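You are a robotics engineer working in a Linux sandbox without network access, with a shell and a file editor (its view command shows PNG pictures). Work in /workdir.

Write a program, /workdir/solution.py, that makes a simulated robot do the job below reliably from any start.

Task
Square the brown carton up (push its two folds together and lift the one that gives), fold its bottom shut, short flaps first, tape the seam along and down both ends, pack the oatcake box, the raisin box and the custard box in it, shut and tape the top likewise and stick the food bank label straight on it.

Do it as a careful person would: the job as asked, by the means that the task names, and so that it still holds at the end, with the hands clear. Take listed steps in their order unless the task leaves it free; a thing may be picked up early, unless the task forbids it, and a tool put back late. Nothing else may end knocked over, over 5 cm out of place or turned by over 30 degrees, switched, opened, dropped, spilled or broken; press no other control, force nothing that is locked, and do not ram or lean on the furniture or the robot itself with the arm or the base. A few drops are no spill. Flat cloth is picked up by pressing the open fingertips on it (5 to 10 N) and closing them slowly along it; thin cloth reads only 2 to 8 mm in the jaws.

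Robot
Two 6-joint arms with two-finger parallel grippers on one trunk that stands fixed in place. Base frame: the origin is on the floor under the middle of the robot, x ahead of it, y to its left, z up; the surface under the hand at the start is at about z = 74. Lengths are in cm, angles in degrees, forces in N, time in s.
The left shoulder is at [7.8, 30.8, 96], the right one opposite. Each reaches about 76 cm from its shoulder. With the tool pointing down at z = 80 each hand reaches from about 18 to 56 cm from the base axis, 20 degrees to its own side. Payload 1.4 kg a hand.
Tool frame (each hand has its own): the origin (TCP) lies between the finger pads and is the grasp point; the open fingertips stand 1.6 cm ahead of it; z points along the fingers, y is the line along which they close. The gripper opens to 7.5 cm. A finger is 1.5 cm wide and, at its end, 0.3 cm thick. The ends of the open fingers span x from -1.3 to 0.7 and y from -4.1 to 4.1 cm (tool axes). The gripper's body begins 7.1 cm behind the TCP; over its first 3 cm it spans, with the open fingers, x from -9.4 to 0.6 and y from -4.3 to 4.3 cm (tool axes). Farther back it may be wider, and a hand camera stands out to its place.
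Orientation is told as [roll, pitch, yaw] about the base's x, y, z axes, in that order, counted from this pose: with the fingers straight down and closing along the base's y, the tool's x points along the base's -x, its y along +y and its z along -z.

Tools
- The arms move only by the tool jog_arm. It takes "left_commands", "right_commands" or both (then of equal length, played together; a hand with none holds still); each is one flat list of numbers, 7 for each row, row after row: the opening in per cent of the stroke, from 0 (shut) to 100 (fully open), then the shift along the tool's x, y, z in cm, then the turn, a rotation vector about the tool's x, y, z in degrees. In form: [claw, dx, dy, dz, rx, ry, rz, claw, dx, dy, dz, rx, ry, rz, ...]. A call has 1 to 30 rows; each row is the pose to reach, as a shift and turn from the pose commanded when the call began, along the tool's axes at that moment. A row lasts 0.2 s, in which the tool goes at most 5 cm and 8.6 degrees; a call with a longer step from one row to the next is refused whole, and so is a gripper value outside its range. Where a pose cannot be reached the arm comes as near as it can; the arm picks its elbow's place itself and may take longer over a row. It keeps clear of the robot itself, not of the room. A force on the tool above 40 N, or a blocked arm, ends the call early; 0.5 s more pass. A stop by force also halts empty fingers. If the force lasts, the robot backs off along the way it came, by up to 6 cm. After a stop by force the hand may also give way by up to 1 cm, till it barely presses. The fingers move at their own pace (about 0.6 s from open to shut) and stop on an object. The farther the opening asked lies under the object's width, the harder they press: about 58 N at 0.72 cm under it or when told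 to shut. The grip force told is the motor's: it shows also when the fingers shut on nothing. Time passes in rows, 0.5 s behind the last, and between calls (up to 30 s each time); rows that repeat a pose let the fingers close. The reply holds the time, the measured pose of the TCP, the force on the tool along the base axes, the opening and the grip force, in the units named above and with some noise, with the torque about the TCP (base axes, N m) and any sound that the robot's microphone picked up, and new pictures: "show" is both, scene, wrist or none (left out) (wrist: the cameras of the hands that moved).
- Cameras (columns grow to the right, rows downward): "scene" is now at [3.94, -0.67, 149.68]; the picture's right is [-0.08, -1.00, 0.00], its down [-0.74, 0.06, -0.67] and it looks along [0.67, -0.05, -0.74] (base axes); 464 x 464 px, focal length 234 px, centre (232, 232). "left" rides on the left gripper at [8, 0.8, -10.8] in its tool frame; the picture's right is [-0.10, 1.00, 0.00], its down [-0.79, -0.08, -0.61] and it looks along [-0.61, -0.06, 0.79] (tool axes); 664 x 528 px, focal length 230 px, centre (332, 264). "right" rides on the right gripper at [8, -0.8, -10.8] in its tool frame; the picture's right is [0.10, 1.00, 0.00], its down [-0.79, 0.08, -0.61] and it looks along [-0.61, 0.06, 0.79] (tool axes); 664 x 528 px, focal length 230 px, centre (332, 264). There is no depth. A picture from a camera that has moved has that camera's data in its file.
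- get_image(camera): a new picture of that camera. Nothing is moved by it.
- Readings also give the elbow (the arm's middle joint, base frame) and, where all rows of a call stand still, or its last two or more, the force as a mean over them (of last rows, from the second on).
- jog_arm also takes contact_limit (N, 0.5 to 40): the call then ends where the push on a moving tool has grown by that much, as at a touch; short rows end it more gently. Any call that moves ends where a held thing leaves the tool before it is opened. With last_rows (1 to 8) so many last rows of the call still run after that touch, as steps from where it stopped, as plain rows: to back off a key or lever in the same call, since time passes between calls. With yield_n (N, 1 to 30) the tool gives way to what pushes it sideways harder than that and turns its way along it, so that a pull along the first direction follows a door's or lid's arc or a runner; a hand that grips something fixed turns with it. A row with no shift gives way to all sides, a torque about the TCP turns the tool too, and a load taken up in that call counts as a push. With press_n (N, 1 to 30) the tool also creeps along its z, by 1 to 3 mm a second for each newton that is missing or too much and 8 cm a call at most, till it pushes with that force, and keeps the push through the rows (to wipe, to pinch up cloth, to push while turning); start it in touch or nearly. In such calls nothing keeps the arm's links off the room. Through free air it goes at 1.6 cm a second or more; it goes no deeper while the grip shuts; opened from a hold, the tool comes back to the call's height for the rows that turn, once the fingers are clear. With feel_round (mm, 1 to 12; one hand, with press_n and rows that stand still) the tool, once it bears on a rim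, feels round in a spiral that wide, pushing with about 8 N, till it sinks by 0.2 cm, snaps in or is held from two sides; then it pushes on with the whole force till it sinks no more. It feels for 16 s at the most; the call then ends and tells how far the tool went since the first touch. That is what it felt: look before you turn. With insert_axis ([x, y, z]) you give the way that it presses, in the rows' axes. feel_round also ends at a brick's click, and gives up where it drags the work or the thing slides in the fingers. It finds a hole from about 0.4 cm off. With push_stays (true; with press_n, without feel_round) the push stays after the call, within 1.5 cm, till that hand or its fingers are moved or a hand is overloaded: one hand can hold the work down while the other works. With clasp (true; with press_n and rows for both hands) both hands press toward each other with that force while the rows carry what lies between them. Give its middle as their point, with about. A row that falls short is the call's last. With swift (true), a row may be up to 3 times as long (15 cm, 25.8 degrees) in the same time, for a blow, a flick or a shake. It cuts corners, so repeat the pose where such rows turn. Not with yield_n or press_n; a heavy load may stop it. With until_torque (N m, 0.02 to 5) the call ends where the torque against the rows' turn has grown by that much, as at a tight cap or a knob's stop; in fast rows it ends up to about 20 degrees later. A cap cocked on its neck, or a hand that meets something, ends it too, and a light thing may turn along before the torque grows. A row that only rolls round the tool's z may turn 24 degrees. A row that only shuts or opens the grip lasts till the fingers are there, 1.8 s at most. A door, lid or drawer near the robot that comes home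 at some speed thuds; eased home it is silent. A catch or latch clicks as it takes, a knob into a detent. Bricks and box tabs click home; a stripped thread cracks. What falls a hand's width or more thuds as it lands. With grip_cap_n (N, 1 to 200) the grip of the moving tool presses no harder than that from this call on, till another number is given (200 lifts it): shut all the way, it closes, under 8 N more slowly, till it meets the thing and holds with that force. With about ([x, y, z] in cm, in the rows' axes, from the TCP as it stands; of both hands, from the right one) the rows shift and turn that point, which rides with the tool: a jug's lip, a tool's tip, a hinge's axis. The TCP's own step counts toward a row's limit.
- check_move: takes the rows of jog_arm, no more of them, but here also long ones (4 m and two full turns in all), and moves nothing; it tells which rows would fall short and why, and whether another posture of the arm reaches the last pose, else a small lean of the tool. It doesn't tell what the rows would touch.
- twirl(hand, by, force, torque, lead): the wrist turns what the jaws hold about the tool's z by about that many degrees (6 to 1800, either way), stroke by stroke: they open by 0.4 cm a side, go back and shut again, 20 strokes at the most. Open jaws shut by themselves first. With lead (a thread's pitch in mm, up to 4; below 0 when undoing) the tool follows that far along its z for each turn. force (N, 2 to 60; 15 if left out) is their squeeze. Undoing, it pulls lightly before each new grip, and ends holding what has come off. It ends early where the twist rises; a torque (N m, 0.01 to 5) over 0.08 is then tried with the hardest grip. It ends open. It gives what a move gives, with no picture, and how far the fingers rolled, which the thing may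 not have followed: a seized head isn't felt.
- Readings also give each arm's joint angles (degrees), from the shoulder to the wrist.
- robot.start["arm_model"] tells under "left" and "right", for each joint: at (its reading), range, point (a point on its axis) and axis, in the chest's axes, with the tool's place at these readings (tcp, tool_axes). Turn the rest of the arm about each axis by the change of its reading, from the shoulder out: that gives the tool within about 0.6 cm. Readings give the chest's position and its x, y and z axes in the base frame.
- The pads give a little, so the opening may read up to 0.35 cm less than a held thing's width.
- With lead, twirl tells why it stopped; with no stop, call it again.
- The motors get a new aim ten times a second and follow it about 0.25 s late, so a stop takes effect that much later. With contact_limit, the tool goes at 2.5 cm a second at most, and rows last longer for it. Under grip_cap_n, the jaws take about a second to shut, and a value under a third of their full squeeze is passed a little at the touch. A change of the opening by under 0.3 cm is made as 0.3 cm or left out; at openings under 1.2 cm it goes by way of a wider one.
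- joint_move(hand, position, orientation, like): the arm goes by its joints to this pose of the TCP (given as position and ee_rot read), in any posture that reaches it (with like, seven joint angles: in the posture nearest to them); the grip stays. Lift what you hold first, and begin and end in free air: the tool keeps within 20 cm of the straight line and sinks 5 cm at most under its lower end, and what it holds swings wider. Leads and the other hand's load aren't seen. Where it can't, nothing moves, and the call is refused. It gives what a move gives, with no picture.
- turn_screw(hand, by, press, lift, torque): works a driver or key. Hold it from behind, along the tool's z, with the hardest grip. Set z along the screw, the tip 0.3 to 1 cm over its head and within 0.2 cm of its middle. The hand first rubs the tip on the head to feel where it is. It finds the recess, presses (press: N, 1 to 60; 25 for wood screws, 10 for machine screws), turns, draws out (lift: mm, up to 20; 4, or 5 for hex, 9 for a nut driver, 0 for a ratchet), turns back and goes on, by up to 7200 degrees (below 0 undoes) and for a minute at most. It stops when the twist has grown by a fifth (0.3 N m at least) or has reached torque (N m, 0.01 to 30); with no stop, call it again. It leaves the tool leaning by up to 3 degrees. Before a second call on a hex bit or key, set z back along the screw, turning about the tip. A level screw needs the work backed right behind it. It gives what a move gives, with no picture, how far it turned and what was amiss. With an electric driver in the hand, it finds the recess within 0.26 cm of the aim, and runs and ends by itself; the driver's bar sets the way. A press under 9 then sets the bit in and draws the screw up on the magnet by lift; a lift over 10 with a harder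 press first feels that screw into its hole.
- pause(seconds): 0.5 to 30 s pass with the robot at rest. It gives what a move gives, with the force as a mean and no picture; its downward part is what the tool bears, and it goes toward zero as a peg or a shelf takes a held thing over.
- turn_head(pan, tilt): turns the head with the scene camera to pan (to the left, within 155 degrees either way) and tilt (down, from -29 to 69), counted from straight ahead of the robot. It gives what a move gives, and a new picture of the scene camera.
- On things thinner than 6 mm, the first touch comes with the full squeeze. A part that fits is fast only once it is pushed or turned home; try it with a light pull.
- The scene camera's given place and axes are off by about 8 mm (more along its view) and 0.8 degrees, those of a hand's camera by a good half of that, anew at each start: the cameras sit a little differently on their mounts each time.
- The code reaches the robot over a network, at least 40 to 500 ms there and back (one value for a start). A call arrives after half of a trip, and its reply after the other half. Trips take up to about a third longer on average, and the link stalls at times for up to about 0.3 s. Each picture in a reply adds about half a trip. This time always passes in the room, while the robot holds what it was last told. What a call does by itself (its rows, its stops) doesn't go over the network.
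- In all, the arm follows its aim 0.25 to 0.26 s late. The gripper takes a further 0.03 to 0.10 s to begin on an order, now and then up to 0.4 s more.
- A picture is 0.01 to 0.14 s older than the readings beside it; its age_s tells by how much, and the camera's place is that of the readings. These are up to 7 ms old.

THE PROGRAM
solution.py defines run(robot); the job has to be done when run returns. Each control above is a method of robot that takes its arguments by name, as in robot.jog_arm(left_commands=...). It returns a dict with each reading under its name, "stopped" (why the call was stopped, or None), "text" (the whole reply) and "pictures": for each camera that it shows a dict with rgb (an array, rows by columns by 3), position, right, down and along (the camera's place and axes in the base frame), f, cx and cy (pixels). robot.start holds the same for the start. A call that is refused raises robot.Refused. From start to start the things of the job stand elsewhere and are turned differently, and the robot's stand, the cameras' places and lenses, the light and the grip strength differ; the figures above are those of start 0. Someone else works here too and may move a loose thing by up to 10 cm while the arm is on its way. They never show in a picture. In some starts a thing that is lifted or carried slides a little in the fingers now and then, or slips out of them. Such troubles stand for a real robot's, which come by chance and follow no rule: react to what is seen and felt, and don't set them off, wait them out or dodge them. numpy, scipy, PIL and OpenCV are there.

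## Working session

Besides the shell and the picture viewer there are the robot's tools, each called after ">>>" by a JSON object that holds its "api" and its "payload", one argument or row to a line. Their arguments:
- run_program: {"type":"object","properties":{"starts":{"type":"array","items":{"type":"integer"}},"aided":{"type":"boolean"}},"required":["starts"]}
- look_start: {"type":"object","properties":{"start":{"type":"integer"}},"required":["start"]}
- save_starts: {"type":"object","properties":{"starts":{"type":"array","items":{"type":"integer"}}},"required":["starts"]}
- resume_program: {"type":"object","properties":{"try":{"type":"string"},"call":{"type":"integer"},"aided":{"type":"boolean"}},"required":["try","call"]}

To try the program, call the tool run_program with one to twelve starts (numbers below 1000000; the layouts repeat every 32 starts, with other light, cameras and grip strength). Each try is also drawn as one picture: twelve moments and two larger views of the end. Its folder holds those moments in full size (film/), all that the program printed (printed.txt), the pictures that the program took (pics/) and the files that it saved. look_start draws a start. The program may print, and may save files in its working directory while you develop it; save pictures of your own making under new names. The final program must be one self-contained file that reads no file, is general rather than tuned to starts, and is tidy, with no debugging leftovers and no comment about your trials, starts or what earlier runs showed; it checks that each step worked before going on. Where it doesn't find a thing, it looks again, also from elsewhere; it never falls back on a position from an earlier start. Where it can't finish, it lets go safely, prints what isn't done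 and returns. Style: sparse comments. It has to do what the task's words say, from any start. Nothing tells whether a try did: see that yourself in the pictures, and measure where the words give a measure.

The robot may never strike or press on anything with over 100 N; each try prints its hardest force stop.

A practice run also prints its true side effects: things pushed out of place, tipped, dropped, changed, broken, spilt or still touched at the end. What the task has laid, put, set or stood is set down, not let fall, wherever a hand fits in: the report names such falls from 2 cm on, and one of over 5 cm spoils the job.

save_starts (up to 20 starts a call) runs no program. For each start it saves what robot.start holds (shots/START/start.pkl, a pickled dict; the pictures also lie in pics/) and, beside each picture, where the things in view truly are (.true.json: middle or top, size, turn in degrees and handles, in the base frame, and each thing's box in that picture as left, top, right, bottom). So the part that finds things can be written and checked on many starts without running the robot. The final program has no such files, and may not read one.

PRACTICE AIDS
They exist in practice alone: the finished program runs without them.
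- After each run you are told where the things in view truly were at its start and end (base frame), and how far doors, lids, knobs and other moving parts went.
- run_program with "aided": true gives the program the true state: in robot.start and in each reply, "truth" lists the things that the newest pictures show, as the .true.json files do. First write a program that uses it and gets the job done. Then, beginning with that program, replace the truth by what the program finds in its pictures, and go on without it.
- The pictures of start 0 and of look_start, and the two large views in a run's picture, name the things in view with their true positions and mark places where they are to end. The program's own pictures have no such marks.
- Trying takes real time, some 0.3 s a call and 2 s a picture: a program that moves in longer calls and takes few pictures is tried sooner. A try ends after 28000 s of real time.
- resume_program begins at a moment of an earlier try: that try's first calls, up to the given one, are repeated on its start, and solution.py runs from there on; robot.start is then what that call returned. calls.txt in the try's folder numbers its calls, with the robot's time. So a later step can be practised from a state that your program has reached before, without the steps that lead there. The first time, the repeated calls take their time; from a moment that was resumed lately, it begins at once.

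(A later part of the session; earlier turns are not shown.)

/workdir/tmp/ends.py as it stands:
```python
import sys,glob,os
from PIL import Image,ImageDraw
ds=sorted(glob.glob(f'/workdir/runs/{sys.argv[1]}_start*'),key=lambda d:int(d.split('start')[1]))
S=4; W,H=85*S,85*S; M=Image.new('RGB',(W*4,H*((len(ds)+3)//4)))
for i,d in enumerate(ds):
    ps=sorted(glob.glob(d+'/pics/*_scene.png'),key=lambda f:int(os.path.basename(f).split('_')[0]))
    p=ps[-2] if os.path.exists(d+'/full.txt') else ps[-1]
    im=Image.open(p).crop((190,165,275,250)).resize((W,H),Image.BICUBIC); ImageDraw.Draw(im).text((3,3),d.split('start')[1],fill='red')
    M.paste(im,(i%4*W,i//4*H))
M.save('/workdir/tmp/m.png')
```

>>> {"api": "run_program", "payload": {
  "starts": [3092,3093,3096,3097,3098,3099,3102,3103,3133,3107,3117,3118]
}}

```text
start 3092: the program ran to its end; ended at 1498 s after 747 calls; force stops 0; side effects: none; picture: runs/180_start3092/film.png
truly, at the start (base frame, cm): brown carton middle [44.6, -2.3, 74.2], turned -70.0 degrees; oatcake box middle [31.5, 18.4, 76.0], turned -85.0 degrees; brown carton inside top [40.4, -3.9, 81.8], turned -70.0 degrees; raisin box middle [48.0, 25.7, 75.8], turned -84.0 degrees; custard box middle [62.5, 20.6, 76.1], turned 7.0 degrees; food bank label middle [63.3, 5.2, 81.5], turned -59.0 degrees; brown carton left bottom flap middle [35.4, -1.9, 74.8], turned to 0.0 degrees (shut 90.0, open 0.0); brown carton front bottom flap middle [36.3, -5.4, 74.2], turned to 0.0 degrees (shut 90.0, open 0.0); brown carton left wall middle [43.4, 1.0, 74.8], turned to 2.0 degrees (shut 90.0, open 0.0); brown carton back bottom flap middle [41.4, -19.5, 75.1], turned to 0.0 degrees (shut 90.0, open 0.0); brown carton back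 wall middle [49.7, -16.4, 75.1], turned to 178.0 degrees (shut 90.0, open 0.0); brown carton left top flap middle [51.4, 3.8, 74.8], turned to 0.0 degrees (shut 90.0, open 0.0); brown carton front top flap middle [53.0, 0.7, 74.2], turned to 0.0 degrees (shut 90.0, open 0.0); brown carton back top flap middle [58.1, -13.4, 75.1], turned to 0.0 degrees (shut 90.0, open 0.0); label feeder middle [65.6, 6.5, 77.7], turned -59.0 degrees; red tape gun middle [49.1, -41.6, 76.9], turned -8.0 degrees
truly, at the end (base frame, cm): brown carton middle [46.6, -1.0, 79.2], turned -92.0 degrees; food bank label middle [42.2, -0.5, 84.6], turned -2.0 degrees; red tape gun middle [49.0, -42.8, 76.9], turned -12.0 degrees
truly, parts that move: brown carton left bottom flap turns from 90 (shut) to 0 (open) degrees: 0 at the start, 0 to 162.9 on the way, 89.7 at the end; brown carton front bottom flap turns from 90 (shut) to 0 (open) degrees: 0 at the start, -2.8 to 90.5 on the way, 90 at the end; brown carton left wall turns from 90 (shut) to 0 (open) degrees: 2 at the start, 2 to 135 on the way, 87.4 at the end; brown carton back bottom flap turns from 90 (shut) to 0 (open) degrees: 0 at the start, -6.3 to 90.4 on the way, 90 at the end; brown carton back wall turns from 90 (shut) to 0 (open) degrees: 178 at the start, 45 to 178 on the way, 92.6 at the end; brown carton left top flap turns from 90 (shut) to 0 (open) degrees: 0 at the start, 0 to 96.8 on the way, 89.7 at the end; brown carton front top flap turns from 90 (shut) to 0 (open) degrees: 0 at the start, -1.3 to 90.3 on the way, 89.9 at the end; brown carton back top flap turns from 90 (shut) to 0 (open) degrees: 0 at the start, -4.2 to 90.3 on the way, 88.5 at the end
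tape_end: an arm was stopped on its way
The carton is packed, taped and labelled.

start 3093: the program ran to its end; ended at 1366 s after 777 calls; force stops 0; side effects: none; picture: runs/180_start3093/film.png
truly, at the start (base frame, cm): brown carton middle [45.4, -4.2, 74.2], turned -64.0 degrees; oatcake box middle [40.3, 24.4, 76.0], turned 80.0 degrees; brown carton inside top [41.4, -6.2, 81.8], turned -64.0 degrees; raisin box middle [49.9, 17.3, 75.8], turned -104.0 degrees; custard box middle [58.7, 22.5, 76.1], turned -95.0 degrees; food bank label middle [71.2, 16.1, 81.5], turned -119.0 degrees; brown carton left bottom flap middle [36.2, -4.8, 74.8], turned to 0.0 degrees (shut 90.0, open 0.0); brown carton front bottom flap middle [37.4, -8.1, 74.2], turned to 0.0 degrees (shut 90.0, open 0.0); brown carton left wall middle [43.9, -1.1, 74.8], turned to 2.0 degrees (shut 90.0, open 0.0); brown carton back bottom flap middle [43.9, -21.6, 75.1], turned to 0.0 degrees (shut 90.0, open 0.0); brown carton left top flap middle [51.5, 2.6, 74.8], turned to 0.0 degrees (shut 90.0, open 0.0); brown carton front top flap middle [53.4, -0.4, 74.2], turned to 0.0 degrees (shut 90.0, open 0.0); brown carton back wall middle [51.9, -17.8, 75.1], turned to 178.0 degrees (shut 90.0, open 0.0); brown carton back top flap middle [59.9, -13.9, 75.1], turned to 0.0 degrees (shut 90.0, open 0.0)
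truly, at the end (base frame, cm): food bank label middle [44.5, -0.6, 84.6], turned -175.0 degrees; red tape gun middle [51.8, -43.0, 76.9], turned 17.0 degrees
truly, parts that move: brown carton left bottom flap turns from 90 (shut) to 0 (open) degrees: 0 at the start, 0 to 159.5 on the way, 89.7 at the end; brown carton front bottom flap turns from 90 (shut) to 0 (open) degrees: 0 at the start, -1.8 to 90.5 on the way, 90 at the end; brown carton left wall turns from 90 (shut) to 0 (open) degrees: 2 at the start, 2 to 135 on the way, 87.4 at the end; brown carton back bottom flap turns from 90 (shut) to 0 (open) degrees: 0 at the start, -8.3 to 90.5 on the way, 90 at the end; brown carton left top flap turns from 90 (shut) to 0 (open) degrees: 0 at the start, 0 to 96.7 on the way, 90 at the end; brown carton front top flap turns from 90 (shut) to 0 (open) degrees: 0 at the start, -1.7 to 90.3 on the way, 90.3 at the end; brown carton back wall turns from 90 (shut) to 0 (open) degrees: 178 at the start, 45 to 178 on the way, 92.6 at the end; brown carton back top flap turns from 90 (shut) to 0 (open) degrees: 0 at the start, -6.3 to 90.4 on the way, 90.1 at the end
pack: an arm was stopped
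The carton is packed, taped and labelled.

start 3096: the program ran to its end; ended at 1607 s after 839 calls; force stops 0; side effects: none; picture: runs/180_start3096/film.png
truly, at the start (base frame, cm): brown carton middle [45.4, -11.4, 74.2], turned -92.0 degrees; oatcake box middle [39.7, 21.1, 76.0], turned 104.0 degrees; brown carton inside top [40.9, -11.2, 81.8], turned -92.0 degrees; raisin box middle [51.6, 23.8, 75.8], turned -35.0 degrees; custard box middle [49.5, 10.4, 76.1], turned 95.0 degrees; food bank label middle [64.8, 5.9, 81.5], turned -73.0 degrees; brown carton left bottom flap middle [37.0, -7.5, 74.8], turned to 0.0 degrees (shut 90.0, open 0.0); brown carton front bottom flap middle [36.5, -11.0, 74.2], turned to 0.0 degrees (shut 90.0, open 0.0); brown carton left wall middle [45.5, -7.9, 74.8], turned to 2.0 degrees (shut 90.0, open 0.0); brown carton back bottom flap middle [35.9, -26.0, 75.1], turned to 0.0 degrees (shut 90.0, open 0.0); brown carton back wall middle [44.8, -26.3, 75.1], turned to 178.0 degrees (shut 90.0, open 0.0); brown carton left top flap middle [54.0, -8.2, 74.8], turned to 0.0 degrees (shut 90.0, open 0.0); brown carton front top flap middle [54.3, -11.7, 74.2], turned to 0.0 degrees (shut 90.0, open 0.0); brown carton back top flap middle [53.7, -26.7, 75.1], turned to 0.0 degrees (shut 90.0, open 0.0); label feeder middle [67.3, 6.7, 77.7], turned -73.0 degrees
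truly, at the end (base frame, cm): brown carton middle [46.9, -0.3, 79.2], turned -87.0 degrees; food bank label middle [43.4, -1.7, 84.5], turned 0.0 degrees; red tape gun middle [48.7, -49.0, 76.9], turned 21.0 degrees
truly, parts that move: brown carton left bottom flap turns from 90 (shut) to 0 (open) degrees: 0 at the start, 0 to 159.8 on the way, 89.7 at the end; brown carton front bottom flap turns from 90 (shut) to 0 (open) degrees: 0 at the start, -2 to 90.5 on the way, 90 at the end; brown carton left wall turns from 90 (shut) to 0 (open) degrees: 2 at the start, 2 to 135 on the way, 87.8 at the end; brown carton back bottom flap turns from 90 (shut) to 0 (open) degrees: 0 at the start, -9.1 to 90.6 on the way, 90 at the end; brown carton back wall turns from 90 (shut) to 0 (open) degrees: 178 at the start, 45 to 178 on the way, 92.2 at the end; brown carton left top flap turns from 90 (shut) to 0 (open) degrees: 0 at the start, 0 to 96.7 on the way, 90 at the end; brown carton front top flap turns from 90 (shut) to 0 (open) degrees: 0 at the start, -2.1 to 90.3 on the way, 90.3 at the end; brown carton back top flap turns from 90 (shut) to 0 (open) degrees: 0 at the start, -4.6 to 90.4 on the way, 89.9 at the end
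tape_end: an arm was stopped
The carton is packed, taped and labelled.

start 3097: the program ran to its end; ended at 1295 s after 729 calls; force stops 0; side effects: none; picture: runs/180_start3097/film.png
truly, at the start (base frame, cm): brown carton middle [34.1, -6.2, 74.2], turned -88.0 degrees; oatcake box middle [24.9, 30.9, 76.0], turned -91.0 degrees; brown carton inside top [29.7, -6.4, 81.8], turned -88.0 degrees; raisin box middle [32.0, 16.7, 75.8], turned 126.0 degrees; custard box middle [48.7, 24.4, 76.1], turned -117.0 degrees; food bank label middle [57.3, 0.2, 81.5], turned -92.0 degrees; brown carton left wall middle [34.0, -2.7, 74.8], turned to 2.0 degrees (shut 90.0, open 0.0); brown carton front bottom flap middle [25.3, -6.5, 74.2], turned to 0.0 degrees (shut 90.0, open 0.0); brown carton left bottom flap middle [25.5, -3.0, 74.8], turned to 0.0 degrees (shut 90.0, open 0.0); brown carton back wall middle [34.6, -21.2, 75.1], turned to 178.0 degrees (shut 90.0, open 0.0); brown carton left top flap middle [42.5, -2.5, 74.8], turned to 0.0 degrees (shut 90.0, open 0.0); brown carton front top flap middle [43.0, -6.0, 74.2], turned to 0.0 degrees (shut 90.0, open 0.0); brown carton back bottom flap middle [25.7, -21.5, 75.1], turned to 0.0 degrees (shut 90.0, open 0.0); brown carton back top flap middle [43.5, -20.9, 75.1], turned to 0.0 degrees (shut 90.0, open 0.0); label feeder middle [59.9, 0.1, 77.7], turned -92.0 degrees; red tape gun middle [41.3, -41.1, 76.9], turned 25.0 degrees
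truly, at the end (base frame, cm): brown carton middle [47.0, -0.7, 79.2], turned -91.0 degrees; food bank label middle [42.7, 0.0, 84.5], turned 176.0 degrees; red tape gun middle [41.1, -42.4, 76.9], turned 24.0 degrees
truly, parts that move: brown carton left wall turns from 90 (shut) to 0 (open) degrees: 2 at the start, 2 to 135 on the way, 87.4 at the end; brown carton front bottom flap turns from 90 (shut) to 0 (open) degrees: 0 at the start, -2 to 90.6 on the way, 90 at the end; brown carton left bottom flap turns from 90 (shut) to 0 (open) degrees: 0 at the start, 0 to 163.6 on the way, 89.7 at the end; brown carton back wall turns from 90 (shut) to 0 (open) degrees: 178 at the start, 45 to 178 on the way, 92.6 at the end; brown carton left top flap turns from 90 (shut) to 0 (open) degrees: 0 at the start, 0 to 96.7 on the way, 89.9 at the end; brown carton front top flap turns from 90 (shut) to 0 (open) degrees: 0 at the start, -1.4 to 90.4 on the way, 90.2 at the end; brown carton back bottom flap turns from 90 (shut) to 0 (open) degrees: 0 at the start, -7.1 to 90.5 on the way, 90 at the end; brown carton back top flap turns from 90 (shut) to 0 (open) degrees: 0 at the start, -5.1 to 90.3 on the way, 90.2 at the end
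The carton is packed, taped and labelled.

start 3098: the program ran to its end; ended at 1481 s after 722 calls; force stops 0; side effects: none; picture: runs/180_start3098/film.png
truly, at the start (base frame, cm): oatcake box middle [40.5, 10.0, 76.0], turned -100.0 degrees; brown carton inside top [48.9, -18.6, 81.8], turned -93.0 degrees; raisin box middle [50.5, 3.6, 75.8], turned 97.0 degrees; custard box middle [62.3, 10.8, 76.1], turned 155.0 degrees; food bank label middle [71.4, -15.1, 81.5], turned -88.0 degrees; brown carton back bottom flap middle [43.7, -33.4, 75.1], turned to 0.0 degrees (shut 90.0, open 0.0); brown carton front bottom flap middle [44.5, -18.4, 74.2], turned to 0.0 degrees (shut 90.0, open 0.0); brown carton left bottom flap middle [45.1, -14.9, 74.8], turned to 0.0 degrees (shut 90.0, open 0.0); brown carton back wall middle [52.6, -33.8, 75.1], turned to 178.0 degrees (shut 90.0, open 0.0); brown carton left wall middle [53.5, -15.3, 74.8], turned to 2.0 degrees (shut 90.0, open 0.0); brown carton back top flap middle [61.5, -34.3, 75.1], turned to 0.0 degrees (shut 90.0, open 0.0); brown carton front top flap middle [62.2, -19.3, 74.2], turned to 0.0 degrees (shut 90.0, open 0.0); brown carton left top flap middle [62.0, -15.8, 74.8], turned to 0.0 degrees (shut 90.0, open 0.0); label feeder middle [74.0, -15.1, 77.7], turned -88.0 degrees
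truly, at the end (base frame, cm): brown carton middle [49.3, -0.3, 79.2], turned -89.0 degrees; food bank label middle [45.2, 0.2, 84.5], turned 2.0 degrees
truly, parts that move: brown carton back bottom flap turns from 90 (shut) to 0 (open) degrees: 0 at the start, -2.4 to 90.7 on the way, 90 at the end; brown carton front bottom flap turns from 90 (shut) to 0 (open) degrees: 0 at the start, -1.9 to 90.7 on the way, 90 at the end; brown carton left bottom flap turns from 90 (shut) to 0 (open) degrees: 0 at the start, 0 to 160.5 on the way, 89.7 at the end; brown carton back wall turns from 90 (shut) to 0 (open) degrees: 178 at the start, 45 to 178 on the way, 91 at the end; brown carton left wall turns from 90 (shut) to 0 (open) degrees: 2 at the start, 2 to 135 on the way, 89 at the end; brown carton back top flap turns from 90 (shut) to 0 (open) degrees: 0 at the start, -1.8 to 90.3 on the way, 90.1 at the end; brown carton front top flap turns from 90 (shut) to 0 (open) degrees: 0 at the start, -1.9 to 90.4 on the way, 90.3 at the end; brown carton left top flap turns from 90 (shut) to 0 (open) degrees: 0 at the start, 0 to 96.9 on the way, 90 at the end
clear_table: the oatcake box has moved
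The carton is packed, taped and labelled.

start 3099: the program ran to its end; ended at 1420 s after 762 calls; force stops 0; side effects: none; picture: runs/180_start3099/film.png
truly, at the start (base frame, cm): brown carton middle [43.8, -3.9, 74.2], turned -91.0 degrees; oatcake box middle [36.5, 20.0, 76.0], turned -87.0 degrees; brown carton inside top [39.3, -3.9, 81.8], turned -91.0 degrees; raisin box middle [46.7, 25.9, 75.8], turned 72.0 degrees; custard box middle [58.1, 17.8, 76.1], turned 4.0 degrees; food bank label middle [69.0, 10.0, 81.5], turned -90.0 degrees; brown carton front bottom flap middle [34.9, -3.8, 74.2], turned to 0.0 degrees (shut 90.0, open 0.0); brown carton left bottom flap middle [35.3, -0.3, 74.8], turned to 0.0 degrees (shut 90.0, open 0.0); brown carton back bottom flap middle [34.7, -18.8, 75.1], turned to 0.0 degrees (shut 90.0, open 0.0); brown carton left wall middle [43.8, -0.4, 74.8], turned to 2.0 degrees (shut 90.0, open 0.0); brown carton back wall middle [43.6, -18.9, 75.1], turned to 178.0 degrees (shut 90.0, open 0.0); brown carton left top flap middle [52.3, -0.5, 74.8], turned to 0.0 degrees (shut 90.0, open 0.0); brown carton front top flap middle [52.6, -4.0, 74.2], turned to 0.0 degrees (shut 90.0, open 0.0); brown carton back top flap middle [52.5, -19.0, 75.1], turned to 0.0 degrees (shut 90.0, open 0.0); label feeder middle [71.6, 10.0, 77.7], turned -90.0 degrees
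truly, at the end (base frame, cm): food bank label middle [41.5, -0.1, 84.5], turned -175.0 degrees
truly, parts that move: brown carton front bottom flap turns from 90 (shut) to 0 (open) degrees: 0 at the start, -1.8 to 90.5 on the way, 90 at the end; brown carton left bottom flap turns from 90 (shut) to 0 (open) degrees: 0 at the start, 0 to 160.8 on the way, 89.7 at the end; brown carton back bottom flap turns from 90 (shut) to 0 (open) degrees: 0 at the start, -9.3 to 90.4 on the way, 90 at the end; brown carton left wall turns from 90 (shut) to 0 (open) degrees: 2 at the start, 2 to 135 on the way, 87.7 at the end; brown carton back wall turns from 90 (shut) to 0 (open) degrees: 178 at the start, 45 to 178 on the way, 92.3 at the end; brown carton left top flap turns from 90 (shut) to 0 (open) degrees: 0 at the start, 0 to 96.7 on the way, 90 at the end; brown carton front top flap turns from 90 (shut) to 0 (open) degrees: 0 at the start, -1.5 to 90.3 on the way, 90.3 at the end; brown carton back top flap turns from 90 (shut) to 0 (open) degrees: 0 at the start, -7.2 to 90.3 on the way, 90.2 at the end
tape_end: an arm was stopped on its way
The carton is packed, taped and labelled.

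start 3102: the program ran to its end; ended at 514 s after 268 calls; force stops 0; side effects: none; picture: runs/180_start3102/film.png
truly, at the start (base frame, cm): brown carton middle [52.0, -12.5, 74.2], turned -90.0 degrees; oatcake box middle [40.5, 19.0, 76.0], turned -124.0 degrees; brown carton inside top [47.5, -12.5, 81.8], turned -90.0 degrees; raisin box middle [53.2, 8.1, 75.8], turned -132.0 degrees; custard box middle [68.5, 13.4, 76.1], turned 50.0 degrees; food bank label middle [74.0, 0.0, 81.5], turned -90.0 degrees; brown carton front bottom flap middle [43.1, -12.5, 74.2], turned to 0.0 degrees (shut 90.0, open 0.0); brown carton left bottom flap middle [43.5, -9.0, 74.8], turned to 0.0 degrees (shut 90.0, open 0.0); brown carton back bottom flap middle [43.1, -27.5, 75.1], turned to 0.0 degrees (shut 90.0, open 0.0); brown carton left wall middle [52.0, -9.0, 74.8], turned to 2.0 degrees (shut 90.0, open 0.0); brown carton back wall middle [52.0, -27.5, 75.1], turned to 178.0 degrees (shut 90.0, open 0.0); brown carton left top flap middle [60.5, -9.0, 74.8], turned to 0.0 degrees (shut 90.0, open 0.0); brown carton front top flap middle [60.9, -12.5, 74.2], turned to 0.0 degrees (shut 90.0, open 0.0); brown carton back top flap middle [60.9, -27.5, 75.1], turned to 0.0 degrees (shut 90.0, open 0.0)
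truly, at the end (base frame, cm): brown carton middle [33.5, 1.7, 86.6], turned -95.0 degrees; oatcake box middle [36.5, 41.8, 76.0], turned -89.0 degrees; brown carton inside top [41.2, 1.1, 91.1], turned -95.0 degrees; raisin box middle [45.9, 43.7, 75.8], turned -91.0 degrees; custard box middle [54.6, 42.7, 76.1], turned 90.0 degrees; food bank label middle [74.0, 0.0, 81.5], turned -90.0 degrees
truly, parts that move: brown carton front bottom flap turns from 90 (shut) to 0 (open) degrees: 0 at the start, -2 to 90.4 on the way, 90.4 at the end; brown carton left bottom flap turns from 90 (shut) to 0 (open) degrees: 0 at the start, 0 to 158.5 on the way, 93.8 at the end; brown carton back bottom flap turns from 90 (shut) to 0 (open) degrees: 0 at the start, -5.5 to 90.5 on the way, 90 at the end; brown carton left wall turns from 90 (shut) to 0 (open) degrees: 2 at the start, 2 to 135 on the way, 87.6 at the end; brown carton back wall turns from 90 (shut) to 0 (open) degrees: 178 at the start, 45 to 178 on the way, 92.4 at the end; brown carton left top flap turns from 90 (shut) to 0 (open) degrees: 0 at the start, 0 to 0 on the way, 0 at the end; brown carton front top flap turns from 90 (shut) to 0 (open) degrees: 0 at the start, -1.3 to 6.7 on the way, 1.5 at the end; brown carton back top flap turns from 90 (shut) to 0 (open) degrees: 0 at the start, -1 to 7.5 on the way, -1 at the end
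clear_table: the oatcake box has moved
tape_end: an arm was stopped on its way
tape_end: a place is out of reach
tape_end: a place is out of reach
tape_end: a place is out of reach
tape_end: a place is out of reach
tape_end: a place is out of reach
tape_end: a place is out of reach
tape_end: a place is out of reach
Stopped: a place is out of reach. Not done: tape one end of the bottom, tape the other end of the bottom, tip it over, stand it upright, pack the oatcake box, pack the raisin box, pack the custard box, fold the top short flaps, fold the top long flaps, tape one end of the top, tape the other end of the top, stick the label on, press the label down, put the tape gun back.

start 3103: the program ran to its end; ended at 1394 s after 850 calls; force stops 0; side effects: none; picture: runs/180_start3103/film.png
truly, at the start (base frame, cm): brown carton middle [48.5, -24.5, 74.2], turned -79.0 degrees; oatcake box middle [45.3, -1.9, 76.0], turned -84.0 degrees; brown carton inside top [44.1, -25.3, 81.8], turned -79.0 degrees; raisin box middle [58.4, 13.8, 75.8], turned 69.0 degrees; custard box middle [56.3, -2.8, 76.1], turned 168.0 degrees; food bank label middle [70.1, -15.0, 81.5], turned -87.0 degrees; brown carton left bottom flap middle [39.5, -22.6, 74.8], turned to 0.0 degrees (shut 90.0, open 0.0); brown carton front bottom flap middle [39.8, -26.1, 74.2], turned to 0.0 degrees (shut 90.0, open 0.0); brown carton left wall middle [47.9, -21.0, 74.8], turned to 2.0 degrees (shut 90.0, open 0.0); brown carton back bottom flap middle [42.6, -40.9, 75.1], turned to 0.0 degrees (shut 90.0, open 0.0); brown carton back wall middle [51.3, -39.2, 75.1], turned to 178.0 degrees (shut 90.0, open 0.0); brown carton left top flap middle [56.2, -19.4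, 74.8], turned to 0.0 degrees (shut 90.0, open 0.0); brown carton front top flap middle [57.2, -22.8, 74.2], turned to 0.0 degrees (shut 90.0, open 0.0); brown carton back top flap middle [60.0, -37.5, 75.1], turned to 0.0 degrees (shut 90.0, open 0.0)
truly, at the end (base frame, cm): brown carton middle [49.5, 0.2, 79.2], turned -83.0 degrees; food bank label middle [46.0, -2.4, 84.5], turned 6.0 degrees
truly, parts that move: brown carton left bottom flap turns from 90 (shut) to 0 (open) degrees: 0 at the start, 0 to 162.3 on the way, 89.7 at the end; brown carton front bottom flap turns from 90 (shut) to 0 (open) degrees: 0 at the start, -3.1 to 90.5 on the way, 90 at the end; brown carton left wall turns from 90 (shut) to 0 (open) degrees: 2 at the start, 2 to 135 on the way, 87.4 at the end; brown carton back bottom flap turns from 90 (shut) to 0 (open) degrees: 0 at the start, -10 to 90.5 on the way, 90 at the end; brown carton back wall turns from 90 (shut) to 0 (open) degrees: 178 at the start, 45 to 178 on the way, 92.6 at the end; brown carton left top flap turns from 90 (shut) to 0 (open) degrees: 0 at the start, 0 to 96.6 on the way, 89.7 at the end; brown carton front top flap turns from 90 (shut) to 0 (open) degrees: 0 at the start, -2.2 to 90.3 on the way, 89.9 at the end; brown carton back top flap turns from 90 (shut) to 0 (open) degrees: 0 at the start, -7.5 to 90.4 on the way, 90 at the end
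clear_table: the raisin box has moved
The carton is packed, taped and labelled.

start 3133: the program ran to its end; ended at 1556 s after 805 calls; force stops 0; side effects: none; picture: runs/180_start3133/film.png
truly, at the start (base frame, cm): oatcake box middle [30.9, 18.7, 76.0], turned 97.0 degrees; brown carton inside top [40.5, -1.6, 81.8], turned -99.0 degrees; raisin box middle [41.6, 17.9, 75.8], turned -70.0 degrees; custard box middle [52.7, 25.6, 76.1], turned 123.0 degrees; food bank label middle [66.4, 20.7, 81.5], turned -111.0 degrees; brown carton back bottom flap middle [33.7, -15.7, 75.1], turned to 0.0 degrees (shut 90.0, open 0.0); brown carton front bottom flap middle [36.2, -0.9, 74.2], turned to 0.0 degrees (shut 90.0, open 0.0); brown carton left bottom flap middle [37.1, 2.5, 74.8], turned to 0.0 degrees (shut 90.0, open 0.0); brown carton back wall middle [42.5, -17.2, 75.1], turned to 178.0 degrees (shut 90.0, open 0.0); brown carton left wall middle [45.5, 1.1, 74.8], turned to 2.0 degrees (shut 90.0, open 0.0); brown carton back top flap middle [51.2, -18.6, 75.1], turned to 0.0 degrees (shut 90.0, open 0.0); brown carton front top flap middle [53.7, -3.8, 74.2], turned to 0.0 degrees (shut 90.0, open 0.0); brown carton left top flap middle [53.9, -0.3, 74.8], turned to 0.0 degrees (shut 90.0, open 0.0); red tape gun middle [45.9, -41.5, 76.9], turned 28.0 degrees
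truly, at the end (base frame, cm): food bank label middle [42.9, -0.4, 84.5], turned -178.0 degrees; red tape gun middle [46.3, -41.1, 76.9], turned 30.0 degrees
truly, parts that move: brown carton back bottom flap turns from 90 (shut) to 0 (open) degrees: 0 at the start, -9.2 to 90.6 on the way, 90 at the end; brown carton front bottom flap turns from 90 (shut) to 0 (open) degrees: 0 at the start, -2.3 to 90.5 on the way, 90 at the end; brown carton left bottom flap turns from 90 (shut) to 0 (open) degrees: 0 at the start, 0 to 157.8 on the way, 89.7 at the end; brown carton back wall turns from 90 (shut) to 0 (open) degrees: 178 at the start, 45 to 178 on the way, 92.6 at the end; brown carton left wall turns from 90 (shut) to 0 (open) degrees: 2 at the start, 2 to 135 on the way, 87.4 at the end; brown carton back top flap turns from 90 (shut) to 0 (open) degrees: 0 at the start, -13.4 to 90.3 on the way, 90.1 at the end; brown carton front top flap turns from 90 (shut) to 0 (open) degrees: 0 at the start, -14.3 to 90.3 on the way, 90.3 at the end; brown carton left top flap turns from 90 (shut) to 0 (open) degrees: 0 at the start, 0 to 96.4 on the way, 90 at the end
fold_short: a flap does not follow the finger
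The carton is packed, taped and labelled.

start 3107: the program ran to its end; ended at 1504 s after 865 calls; force stops 0; side effects: none; picture: runs/180_start3107/film.png
truly, at the start (base frame, cm): brown carton middle [47.0, -7.5, 74.2], turned -90.0 degrees; oatcake box middle [34.4, 17.0, 76.0], turned 64.0 degrees; brown carton inside top [42.5, -7.5, 81.8], turned -90.0 degrees; raisin box middle [47.7, 17.2, 75.8], turned 84.0 degrees; custard box middle [58.7, 15.9, 76.1], turned -134.0 degrees; food bank label middle [69.0, 5.0, 81.5], turned -90.0 degrees; brown carton front bottom flap middle [38.1, -7.5, 74.2], turned to 0.0 degrees (shut 90.0, open 0.0); brown carton left bottom flap middle [38.5, -4.0, 74.8], turned to 0.0 degrees (shut 90.0, open 0.0); brown carton back bottom flap middle [38.1, -22.5, 75.1], turned to 0.0 degrees (shut 90.0, open 0.0); brown carton left wall middle [47.0, -4.0, 74.8], turned to 2.0 degrees (shut 90.0, open 0.0); brown carton back wall middle [47.0, -22.5, 75.1], turned to 178.0 degrees (shut 90.0, open 0.0); brown carton left top flap middle [55.5, -4.0, 74.8], turned to 0.0 degrees (shut 90.0, open 0.0); brown carton front top flap middle [55.9, -7.5, 74.2], turned to 0.0 degrees (shut 90.0, open 0.0); brown carton back top flap middle [55.9, -22.5, 75.1], turned to 0.0 degrees (shut 90.0, open 0.0); label feeder middle [71.6, 5.0, 77.7], turned -90.0 degrees
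truly, at the end (base frame, cm): brown carton middle [46.8, 0.1, 79.2], turned -85.0 degrees; food bank label middle [42.0, -0.9, 84.7], turned -173.0 degrees
truly, parts that move: brown carton front bottom flap turns from 90 (shut) to 0 (open) degrees: 0 at the start, -2 to 90.4 on the way, 90 at the end; brown carton left bottom flap turns from 90 (shut) to 0 (open) degrees: 0 at the start, -7.3 to 158.8 on the way, 89.7 at the end; brown carton back bottom flap turns from 90 (shut) to 0 (open) degrees: 0 at the start, -7.2 to 90.4 on the way, 90 at the end; brown carton left wall turns from 90 (shut) to 0 (open) degrees: 2 at the start, 2 to 135 on the way, 87.5 at the end; brown carton back wall turns from 90 (shut) to 0 (open) degrees: 178 at the start, 45 to 178 on the way, 92.5 at the end; brown carton left top flap turns from 90 (shut) to 0 (open) degrees: 0 at the start, -0.1 to 96.9 on the way, 89.7 at the end; brown carton front top flap turns from 90 (shut) to 0 (open) degrees: 0 at the start, -0.4 to 90.3 on the way, 89.9 at the end; brown carton back top flap turns from 90 (shut) to 0 (open) degrees: 0 at the start, -19.3 to 90.3 on the way, 89.1 at the end
square_up: the carton does not stay open
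tape_end: an arm was stopped
tape_end: the tape does not cover the seam and the end
The carton is packed, taped and labelled.

start 3117: the program ran to its end; ended at 1246 s after 717 calls; force stops 0; side effects: none; picture: runs/180_start3117/film.png
truly, at the start (base frame, cm): brown carton middle [42.0, -17.5, 74.2], turned -90.0 degrees; oatcake box middle [28.8, 11.6, 76.0], turned -104.0 degrees; brown carton inside top [37.5, -17.5, 81.8], turned -90.0 degrees; raisin box middle [41.0, 5.0, 75.8], turned -94.0 degrees; custard box middle [51.6, 9.0, 76.1], turned 53.0 degrees; food bank label middle [64.0, -5.0, 81.5], turned -90.0 degrees; brown carton front bottom flap middle [33.1, -17.5, 74.2], turned to 0.0 degrees (shut 90.0, open 0.0); brown carton left bottom flap middle [33.5, -14.0, 74.8], turned to 0.0 degrees (shut 90.0, open 0.0); brown carton back bottom flap middle [33.1, -32.5, 75.1], turned to 0.0 degrees (shut 90.0, open 0.0); brown carton left wall middle [42.0, -14.0, 74.8], turned to 2.0 degrees (shut 90.0, open 0.0); brown carton back wall middle [42.0, -32.5, 75.1], turned to 178.0 degrees (shut 90.0, open 0.0); brown carton front top flap middle [50.9, -17.5, 74.2], turned to 0.0 degrees (shut 90.0, open 0.0); brown carton left top flap middle [50.5, -14.0, 74.8], turned to 0.0 degrees (shut 90.0, open 0.0); brown carton back top flap middle [50.9, -32.5, 75.1], turned to 0.0 degrees (shut 90.0, open 0.0); red tape gun middle [48.4, -54.6, 76.9], turned 10.0 degrees; label feeder middle [66.6, -5.0, 77.7], turned -90.0 degrees
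truly, at the end (base frame, cm): brown carton middle [46.2, 0.0, 79.2], turned -85.0 degrees; food bank label middle [41.7, 0.5, 84.5], turned -175.0 degrees; red tape gun middle [48.7, -54.9, 76.9], turned 11.0 degrees
truly, parts that move: brown carton front bottom flap turns from 90 (shut) to 0 (open) degrees: 0 at the start, -1.5 to 90.5 on the way, 90 at the end; brown carton left bottom flap turns from 90 (shut) to 0 (open) degrees: 0 at the start, 0 to 161.1 on the way, 89.7 at the end; brown carton back bottom flap turns from 90 (shut) to 0 (open) degrees: 0 at the start, -5.8 to 90.4 on the way, 90 at the end; brown carton left wall turns from 90 (shut) to 0 (open) degrees: 2 at the start, 2 to 135 on the way, 87.7 at the end; brown carton back wall turns from 90 (shut) to 0 (open) degrees: 178 at the start, 45 to 178 on the way, 92.3 at the end; brown carton front top flap turns from 90 (shut) to 0 (open) degrees: 0 at the start, -0.5 to 90.3 on the way, 90.3 at the end; brown carton left top flap turns from 90 (shut) to 0 (open) degrees: 0 at the start, 0 to 96.8 on the way, 90 at the end; brown carton back top flap turns from 90 (shut) to 0 (open) degrees: 0 at the start, -1.8 to 90.3 on the way, 90.2 at the end
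tape_end: an arm was stopped
The carton is packed, taped and labelled.

start 3118: the program ran to its end; ended at 1407 s after 830 calls; force stops 0; side effects: none; picture: runs/180_start3118/film.png
truly, at the start (base frame, cm): brown carton middle [42.0, -17.5, 74.2], turned -90.0 degrees; oatcake box middle [29.5, 14.3, 76.0], turned -99.0 degrees; brown carton inside top [37.5, -17.5, 81.8], turned -90.0 degrees; raisin box middle [29.3, 1.9, 75.8], turned -4.0 degrees; custard box middle [58.5, 7.7, 76.1], turned 157.0 degrees; food bank label middle [64.0, -5.0, 81.5], turned -90.0 degrees; brown carton front bottom flap middle [33.1, -17.5, 74.2], turned to 0.0 degrees (shut 90.0, open 0.0); brown carton back bottom flap middle [33.1, -32.5, 75.1], turned to 0.0 degrees (shut 90.0, open 0.0); brown carton left bottom flap middle [33.5, -14.0, 74.8], turned to 0.0 degrees (shut 90.0, open 0.0); brown carton back wall middle [42.0, -32.5, 75.1], turned to 178.0 degrees (shut 90.0, open 0.0); brown carton left wall middle [42.0, -14.0, 74.8], turned to 2.0 degrees (shut 90.0, open 0.0); brown carton front top flap middle [50.9, -17.5, 74.2], turned to 0.0 degrees (shut 90.0, open 0.0); brown carton left top flap middle [50.5, -14.0, 74.8], turned to 0.0 degrees (shut 90.0, open 0.0); brown carton back top flap middle [50.9, -32.5, 75.1], turned to 0.0 degrees (shut 90.0, open 0.0); red tape gun middle [48.4, -54.6, 76.9], turned 10.0 degrees
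truly, at the end (base frame, cm): brown carton middle [47.2, -0.6, 79.2], turned -87.0 degrees; food bank label middle [42.3, -2.4, 84.5], turned -175.0 degrees; red tape gun middle [48.7, -55.2, 76.9], turned 8.0 degrees
truly, parts that move: brown carton front bottom flap turns from 90 (shut) to 0 (open) degrees: 0 at the start, -3.3 to 90.5 on the way, 90 at the end; brown carton back bottom flap turns from 90 (shut) to 0 (open) degrees: 0 at the start, -7.6 to 90.4 on the way, 90 at the end; brown carton left bottom flap turns from 90 (shut) to 0 (open) degrees: 0 at the start, 0 to 162.2 on the way, 89.7 at the end; brown carton back wall turns from 90 (shut) to 0 (open) degrees: 178 at the start, 45 to 178 on the way, 92.6 at the end; brown carton left wall turns from 90 (shut) to 0 (open) degrees: 2 at the start, 2 to 135 on the way, 87.4 at the end; brown carton front top flap turns from 90 (shut) to 0 (open) degrees: 0 at the start, -1.6 to 90.3 on the way, 89.9 at the end; brown carton left top flap turns from 90 (shut) to 0 (open) degrees: 0 at the start, -1.8 to 96.8 on the way, 89.7 at the end; brown carton back top flap turns from 90 (shut) to 0 (open) degrees: 0 at the start, -5.7 to 90.3 on the way, 89.7 at the end
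clear_table: the raisin box has moved
tape_end: an arm was stopped
tape_end: an arm was stopped
tape_end: an arm was stopped on its way
The carton is packed, taped and labelled.
```

```bash
cd /workdir && python3 tmp/ends.py 180 && ls -d */180* 2>/dev/null | head -20; cat tmp/ix.py
```

```text
runs/180_start3092
runs/180_start3093
runs/180_start3096
runs/180_start3097
runs/180_start3098
runs/180_start3099
runs/180_start3102
runs/180_start3103
runs/180_start3107
runs/180_start3117
runs/180_start3118
runs/180_start3133
import glob,os,sys
d=glob.glob(f'/workdir/runs/{sys.argv[1]}_start{sys.argv[2]}')[0]; a,b=map(float,sys.argv[3:5]) if sys.argv[3:] else (0,1e9)
C=[l.split() for l in open(d+'/calls.txt') if l[0].isdigit()]
P=iter(sorted(glob.glob(d+'/pics/*.png'),key=lambda f:int(os.path.basename(f).split('_')[0]))[3:])
o=[];t=0
for c in C:
    s=f"{float(c[1])-t:.1f}"; t=float(c[1])
    if c[3] in('get_image','turn_head'): s=f"[{c[0]}@{t:.0f}:{os.path.basename(next(P))[:-4].replace('_scene','')}]"
    elif c[3]!='jog_arm': s=c[3]+s
    if a<t<b and (sys.argv[3:] or s[0]=='[' or c[3]=='joint_move'): o.append(s)
print(' '.join(o))
```

View /workdir/tmp/m.png

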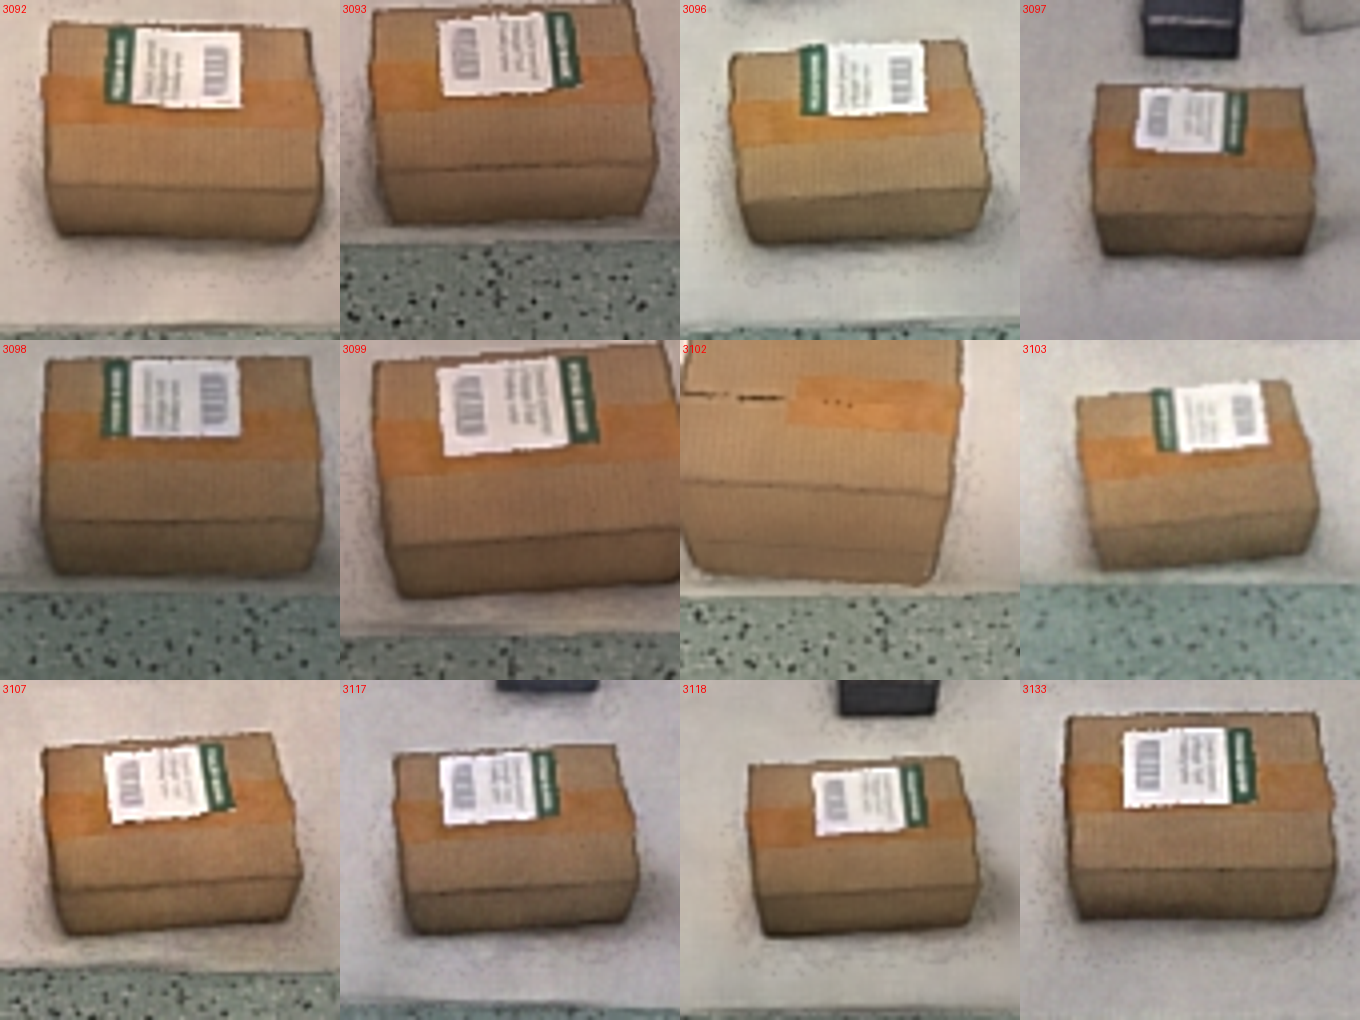

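```bash
cd /workdir && cat runs/180_start3102/printed.txt; python3 tmp/ix.py 180 3102; ls runs/180_start3102; grep -n "^def \|^class \|    def " src/job.py
```

```text
clear_table: the oatcake box has moved
tape_end: an arm was stopped on its way
tape_end: a place is out of reach
tape_end: a place is out of reach
tape_end: a place is out of reach
tape_end: a place is out of reach
tape_end: a place is out of reach
tape_end: a place is out of reach
tape_end: a place is out of reach
Stopped: a place is out of reach. Not done: tape one end of the bottom, tape the other end of the bottom, tip it over, stand it upright, pack the oatcake box, pack the raisin box, pack the custard box, fold the top short flaps, fold the top long flaps, tape one end of the top, tape the other end of the top, stick the label on, press the label down, put the tape gun back.
[2@4:002] [3@5:003] [4@5:004] [5@6:005] [8@11:008_left] [11@17:012] [14@21:015_left] [26@40:031] [29@48:035_left] [42@71:052] [50@92:063] [53@100:067_left] [66@122:083] [67@123:084] [68@124:085] [70@130:087] [76@143:094] [78@149:096] [85@161:104] [88@170:107] [92@188:112] [96@200:117] [97@201:118] [99@207:120] [108@234:131] [109@234:132] [111@240:134] [131@272:156] [132@273:157] [133@274:158] [135@281:160] [143@295:168] [145@302:170] [172@341:199] [173@342:200] [175@348:202] [200@388:229] [201@389:230] [203@393:232_right] [210@408:239] [211@408:240] [213@414:242] [217@422:246_right] [230@445:260_left] joint_move1.0 [262@503:294] [263@505:295] [264@507:296] [265@508:297] [266@510:298] [267@512:299] [268@514:300]
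calls.txt
film
film.png
pics
printed.txt
solution.py
5:class Worker(Body):
6:    def __init__(self, robot):
15:    def slack(self, hand, aims, *without):
27:    def go(self, left=None, right=None, **options):
31:    def one(self, hand, aims, **options):
34:    def both(self, aims, **options):
37:    def leave(self, hand):
41:    def wait(self, seconds):
44:    def look(self):
50:    def peer(self, hand):
58:    def seek(self, name, finder):
75:    def survey(self):
85:    def find_gun(self):
86:        def finder(sight):
93:    def find_label(self, needed):
94:        def finder(sight):
100:    def likeliest(self, sight, forms, guesses=()):
104:    def find_carton(self, *forms):
111:    def expect(self, place, form=None):
115:    def unmoved(self, name, old, new, within):
121:    def confirm_carton(self):
125:    def check_loads(self):
134:    def back_off(self):
155:    def attempt(self, step, *args, tries=8):
169:class Job(Worker):
170:    def begin(self):
177:    def make_room(self):
203:    def spot(self):
211:    def verge(self):
215:    def grasps(self, name, options):
224:    def lift_box(self, name, grasp):
246:    def release(self, by):
250:    def set_box(self, name, place, grasp):
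257:    def parking(self, name, grasp, handy):
273:    def park(self, name):
284:    def draw(self, name):
299:    def clear_table(self):
313:    def opening_slack(self, flat):
329:    def flat_place(self, flat):
339:    def drag(self, flat, place, angle):
352:    def find_fold(self):
356:    def lay_out(self):
368:    def pin(self, flat):
370:        def aim(x, z, press=0):
401:    def see_fold(self, flat):
411:    def square_up(self):
440:    def tip_up(self, lying, spot):
464:    def stand_up(self, hinge, form):
484:    def clasp(self, aim, force):
497:    def swing(self, goal, turn, lying=False):
499:        def aim(h, out, f, t=0, up=0):
514:    def shove(self, by):
527:    def position(self, place=None, taped_end=False):
547:    def topple(self):
549:        def aim(h, out, f, angle=0):
567:    def touch_flaps(self, aims, confirm=True):
576:    def crease(self, carton, long, hands, angles, brace=None):
602:    def feel_flap(self, carton, start):
612:    def leave_flaps(self, carton, long, angles):
615:    def spread_long(self):
625:    def fold_short(self):
627:        def within_reach(hand):
652:    def long_flaps(self):
659:    def fold_far(self, carton, start):
661:        def flap(*more):
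664:        def wall(*more):
675:    def fold_near(self, carton, start):
677:        def press(z, f=0):
689:    def fold_near_packed(self, carton, start):
691:        def short(*more):
708:    def fold_far_packed(self, carton, start):
710:        def far(*more):
713:        def near(*more):
726:    def fold_long(self):
741:    def hold(self, carton):
755:    def confirm_gun(self, gun):
758:    def swivel_gun(self, to):
760:        def within_reach(t, turn):
780:    def gun_slack(self, gun):
783:    def gun_station(self, gun):
792:    def grip_gun(self, gun, width):
802:    def lay_gun(self, place, aim, *away):
812:    def fetch_gun(self, gun):
814:        def carried(aim, place):
819:        def rating(aim, place):
842:    def ready_gun(self):
855:    def stow_gun(self):
865:    def take_gun(self):
879:    def run_tape(self, carton):
881:        def aim(y, *more):
885:        def roll(y, z, fy=0, fz=0, **options):
938:    def tape_end(self, second):
958:    def put_in(self, name):
987:    def inside(self, name):
992:    def pack(self, name):
1001:    def take_label(self):
1003:        def rating(hand, tilt):
1024:    def stick_label(self):
1053:    def smooth_label(self):
1066:    def plan(self):
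1067:        def shut(end):
```

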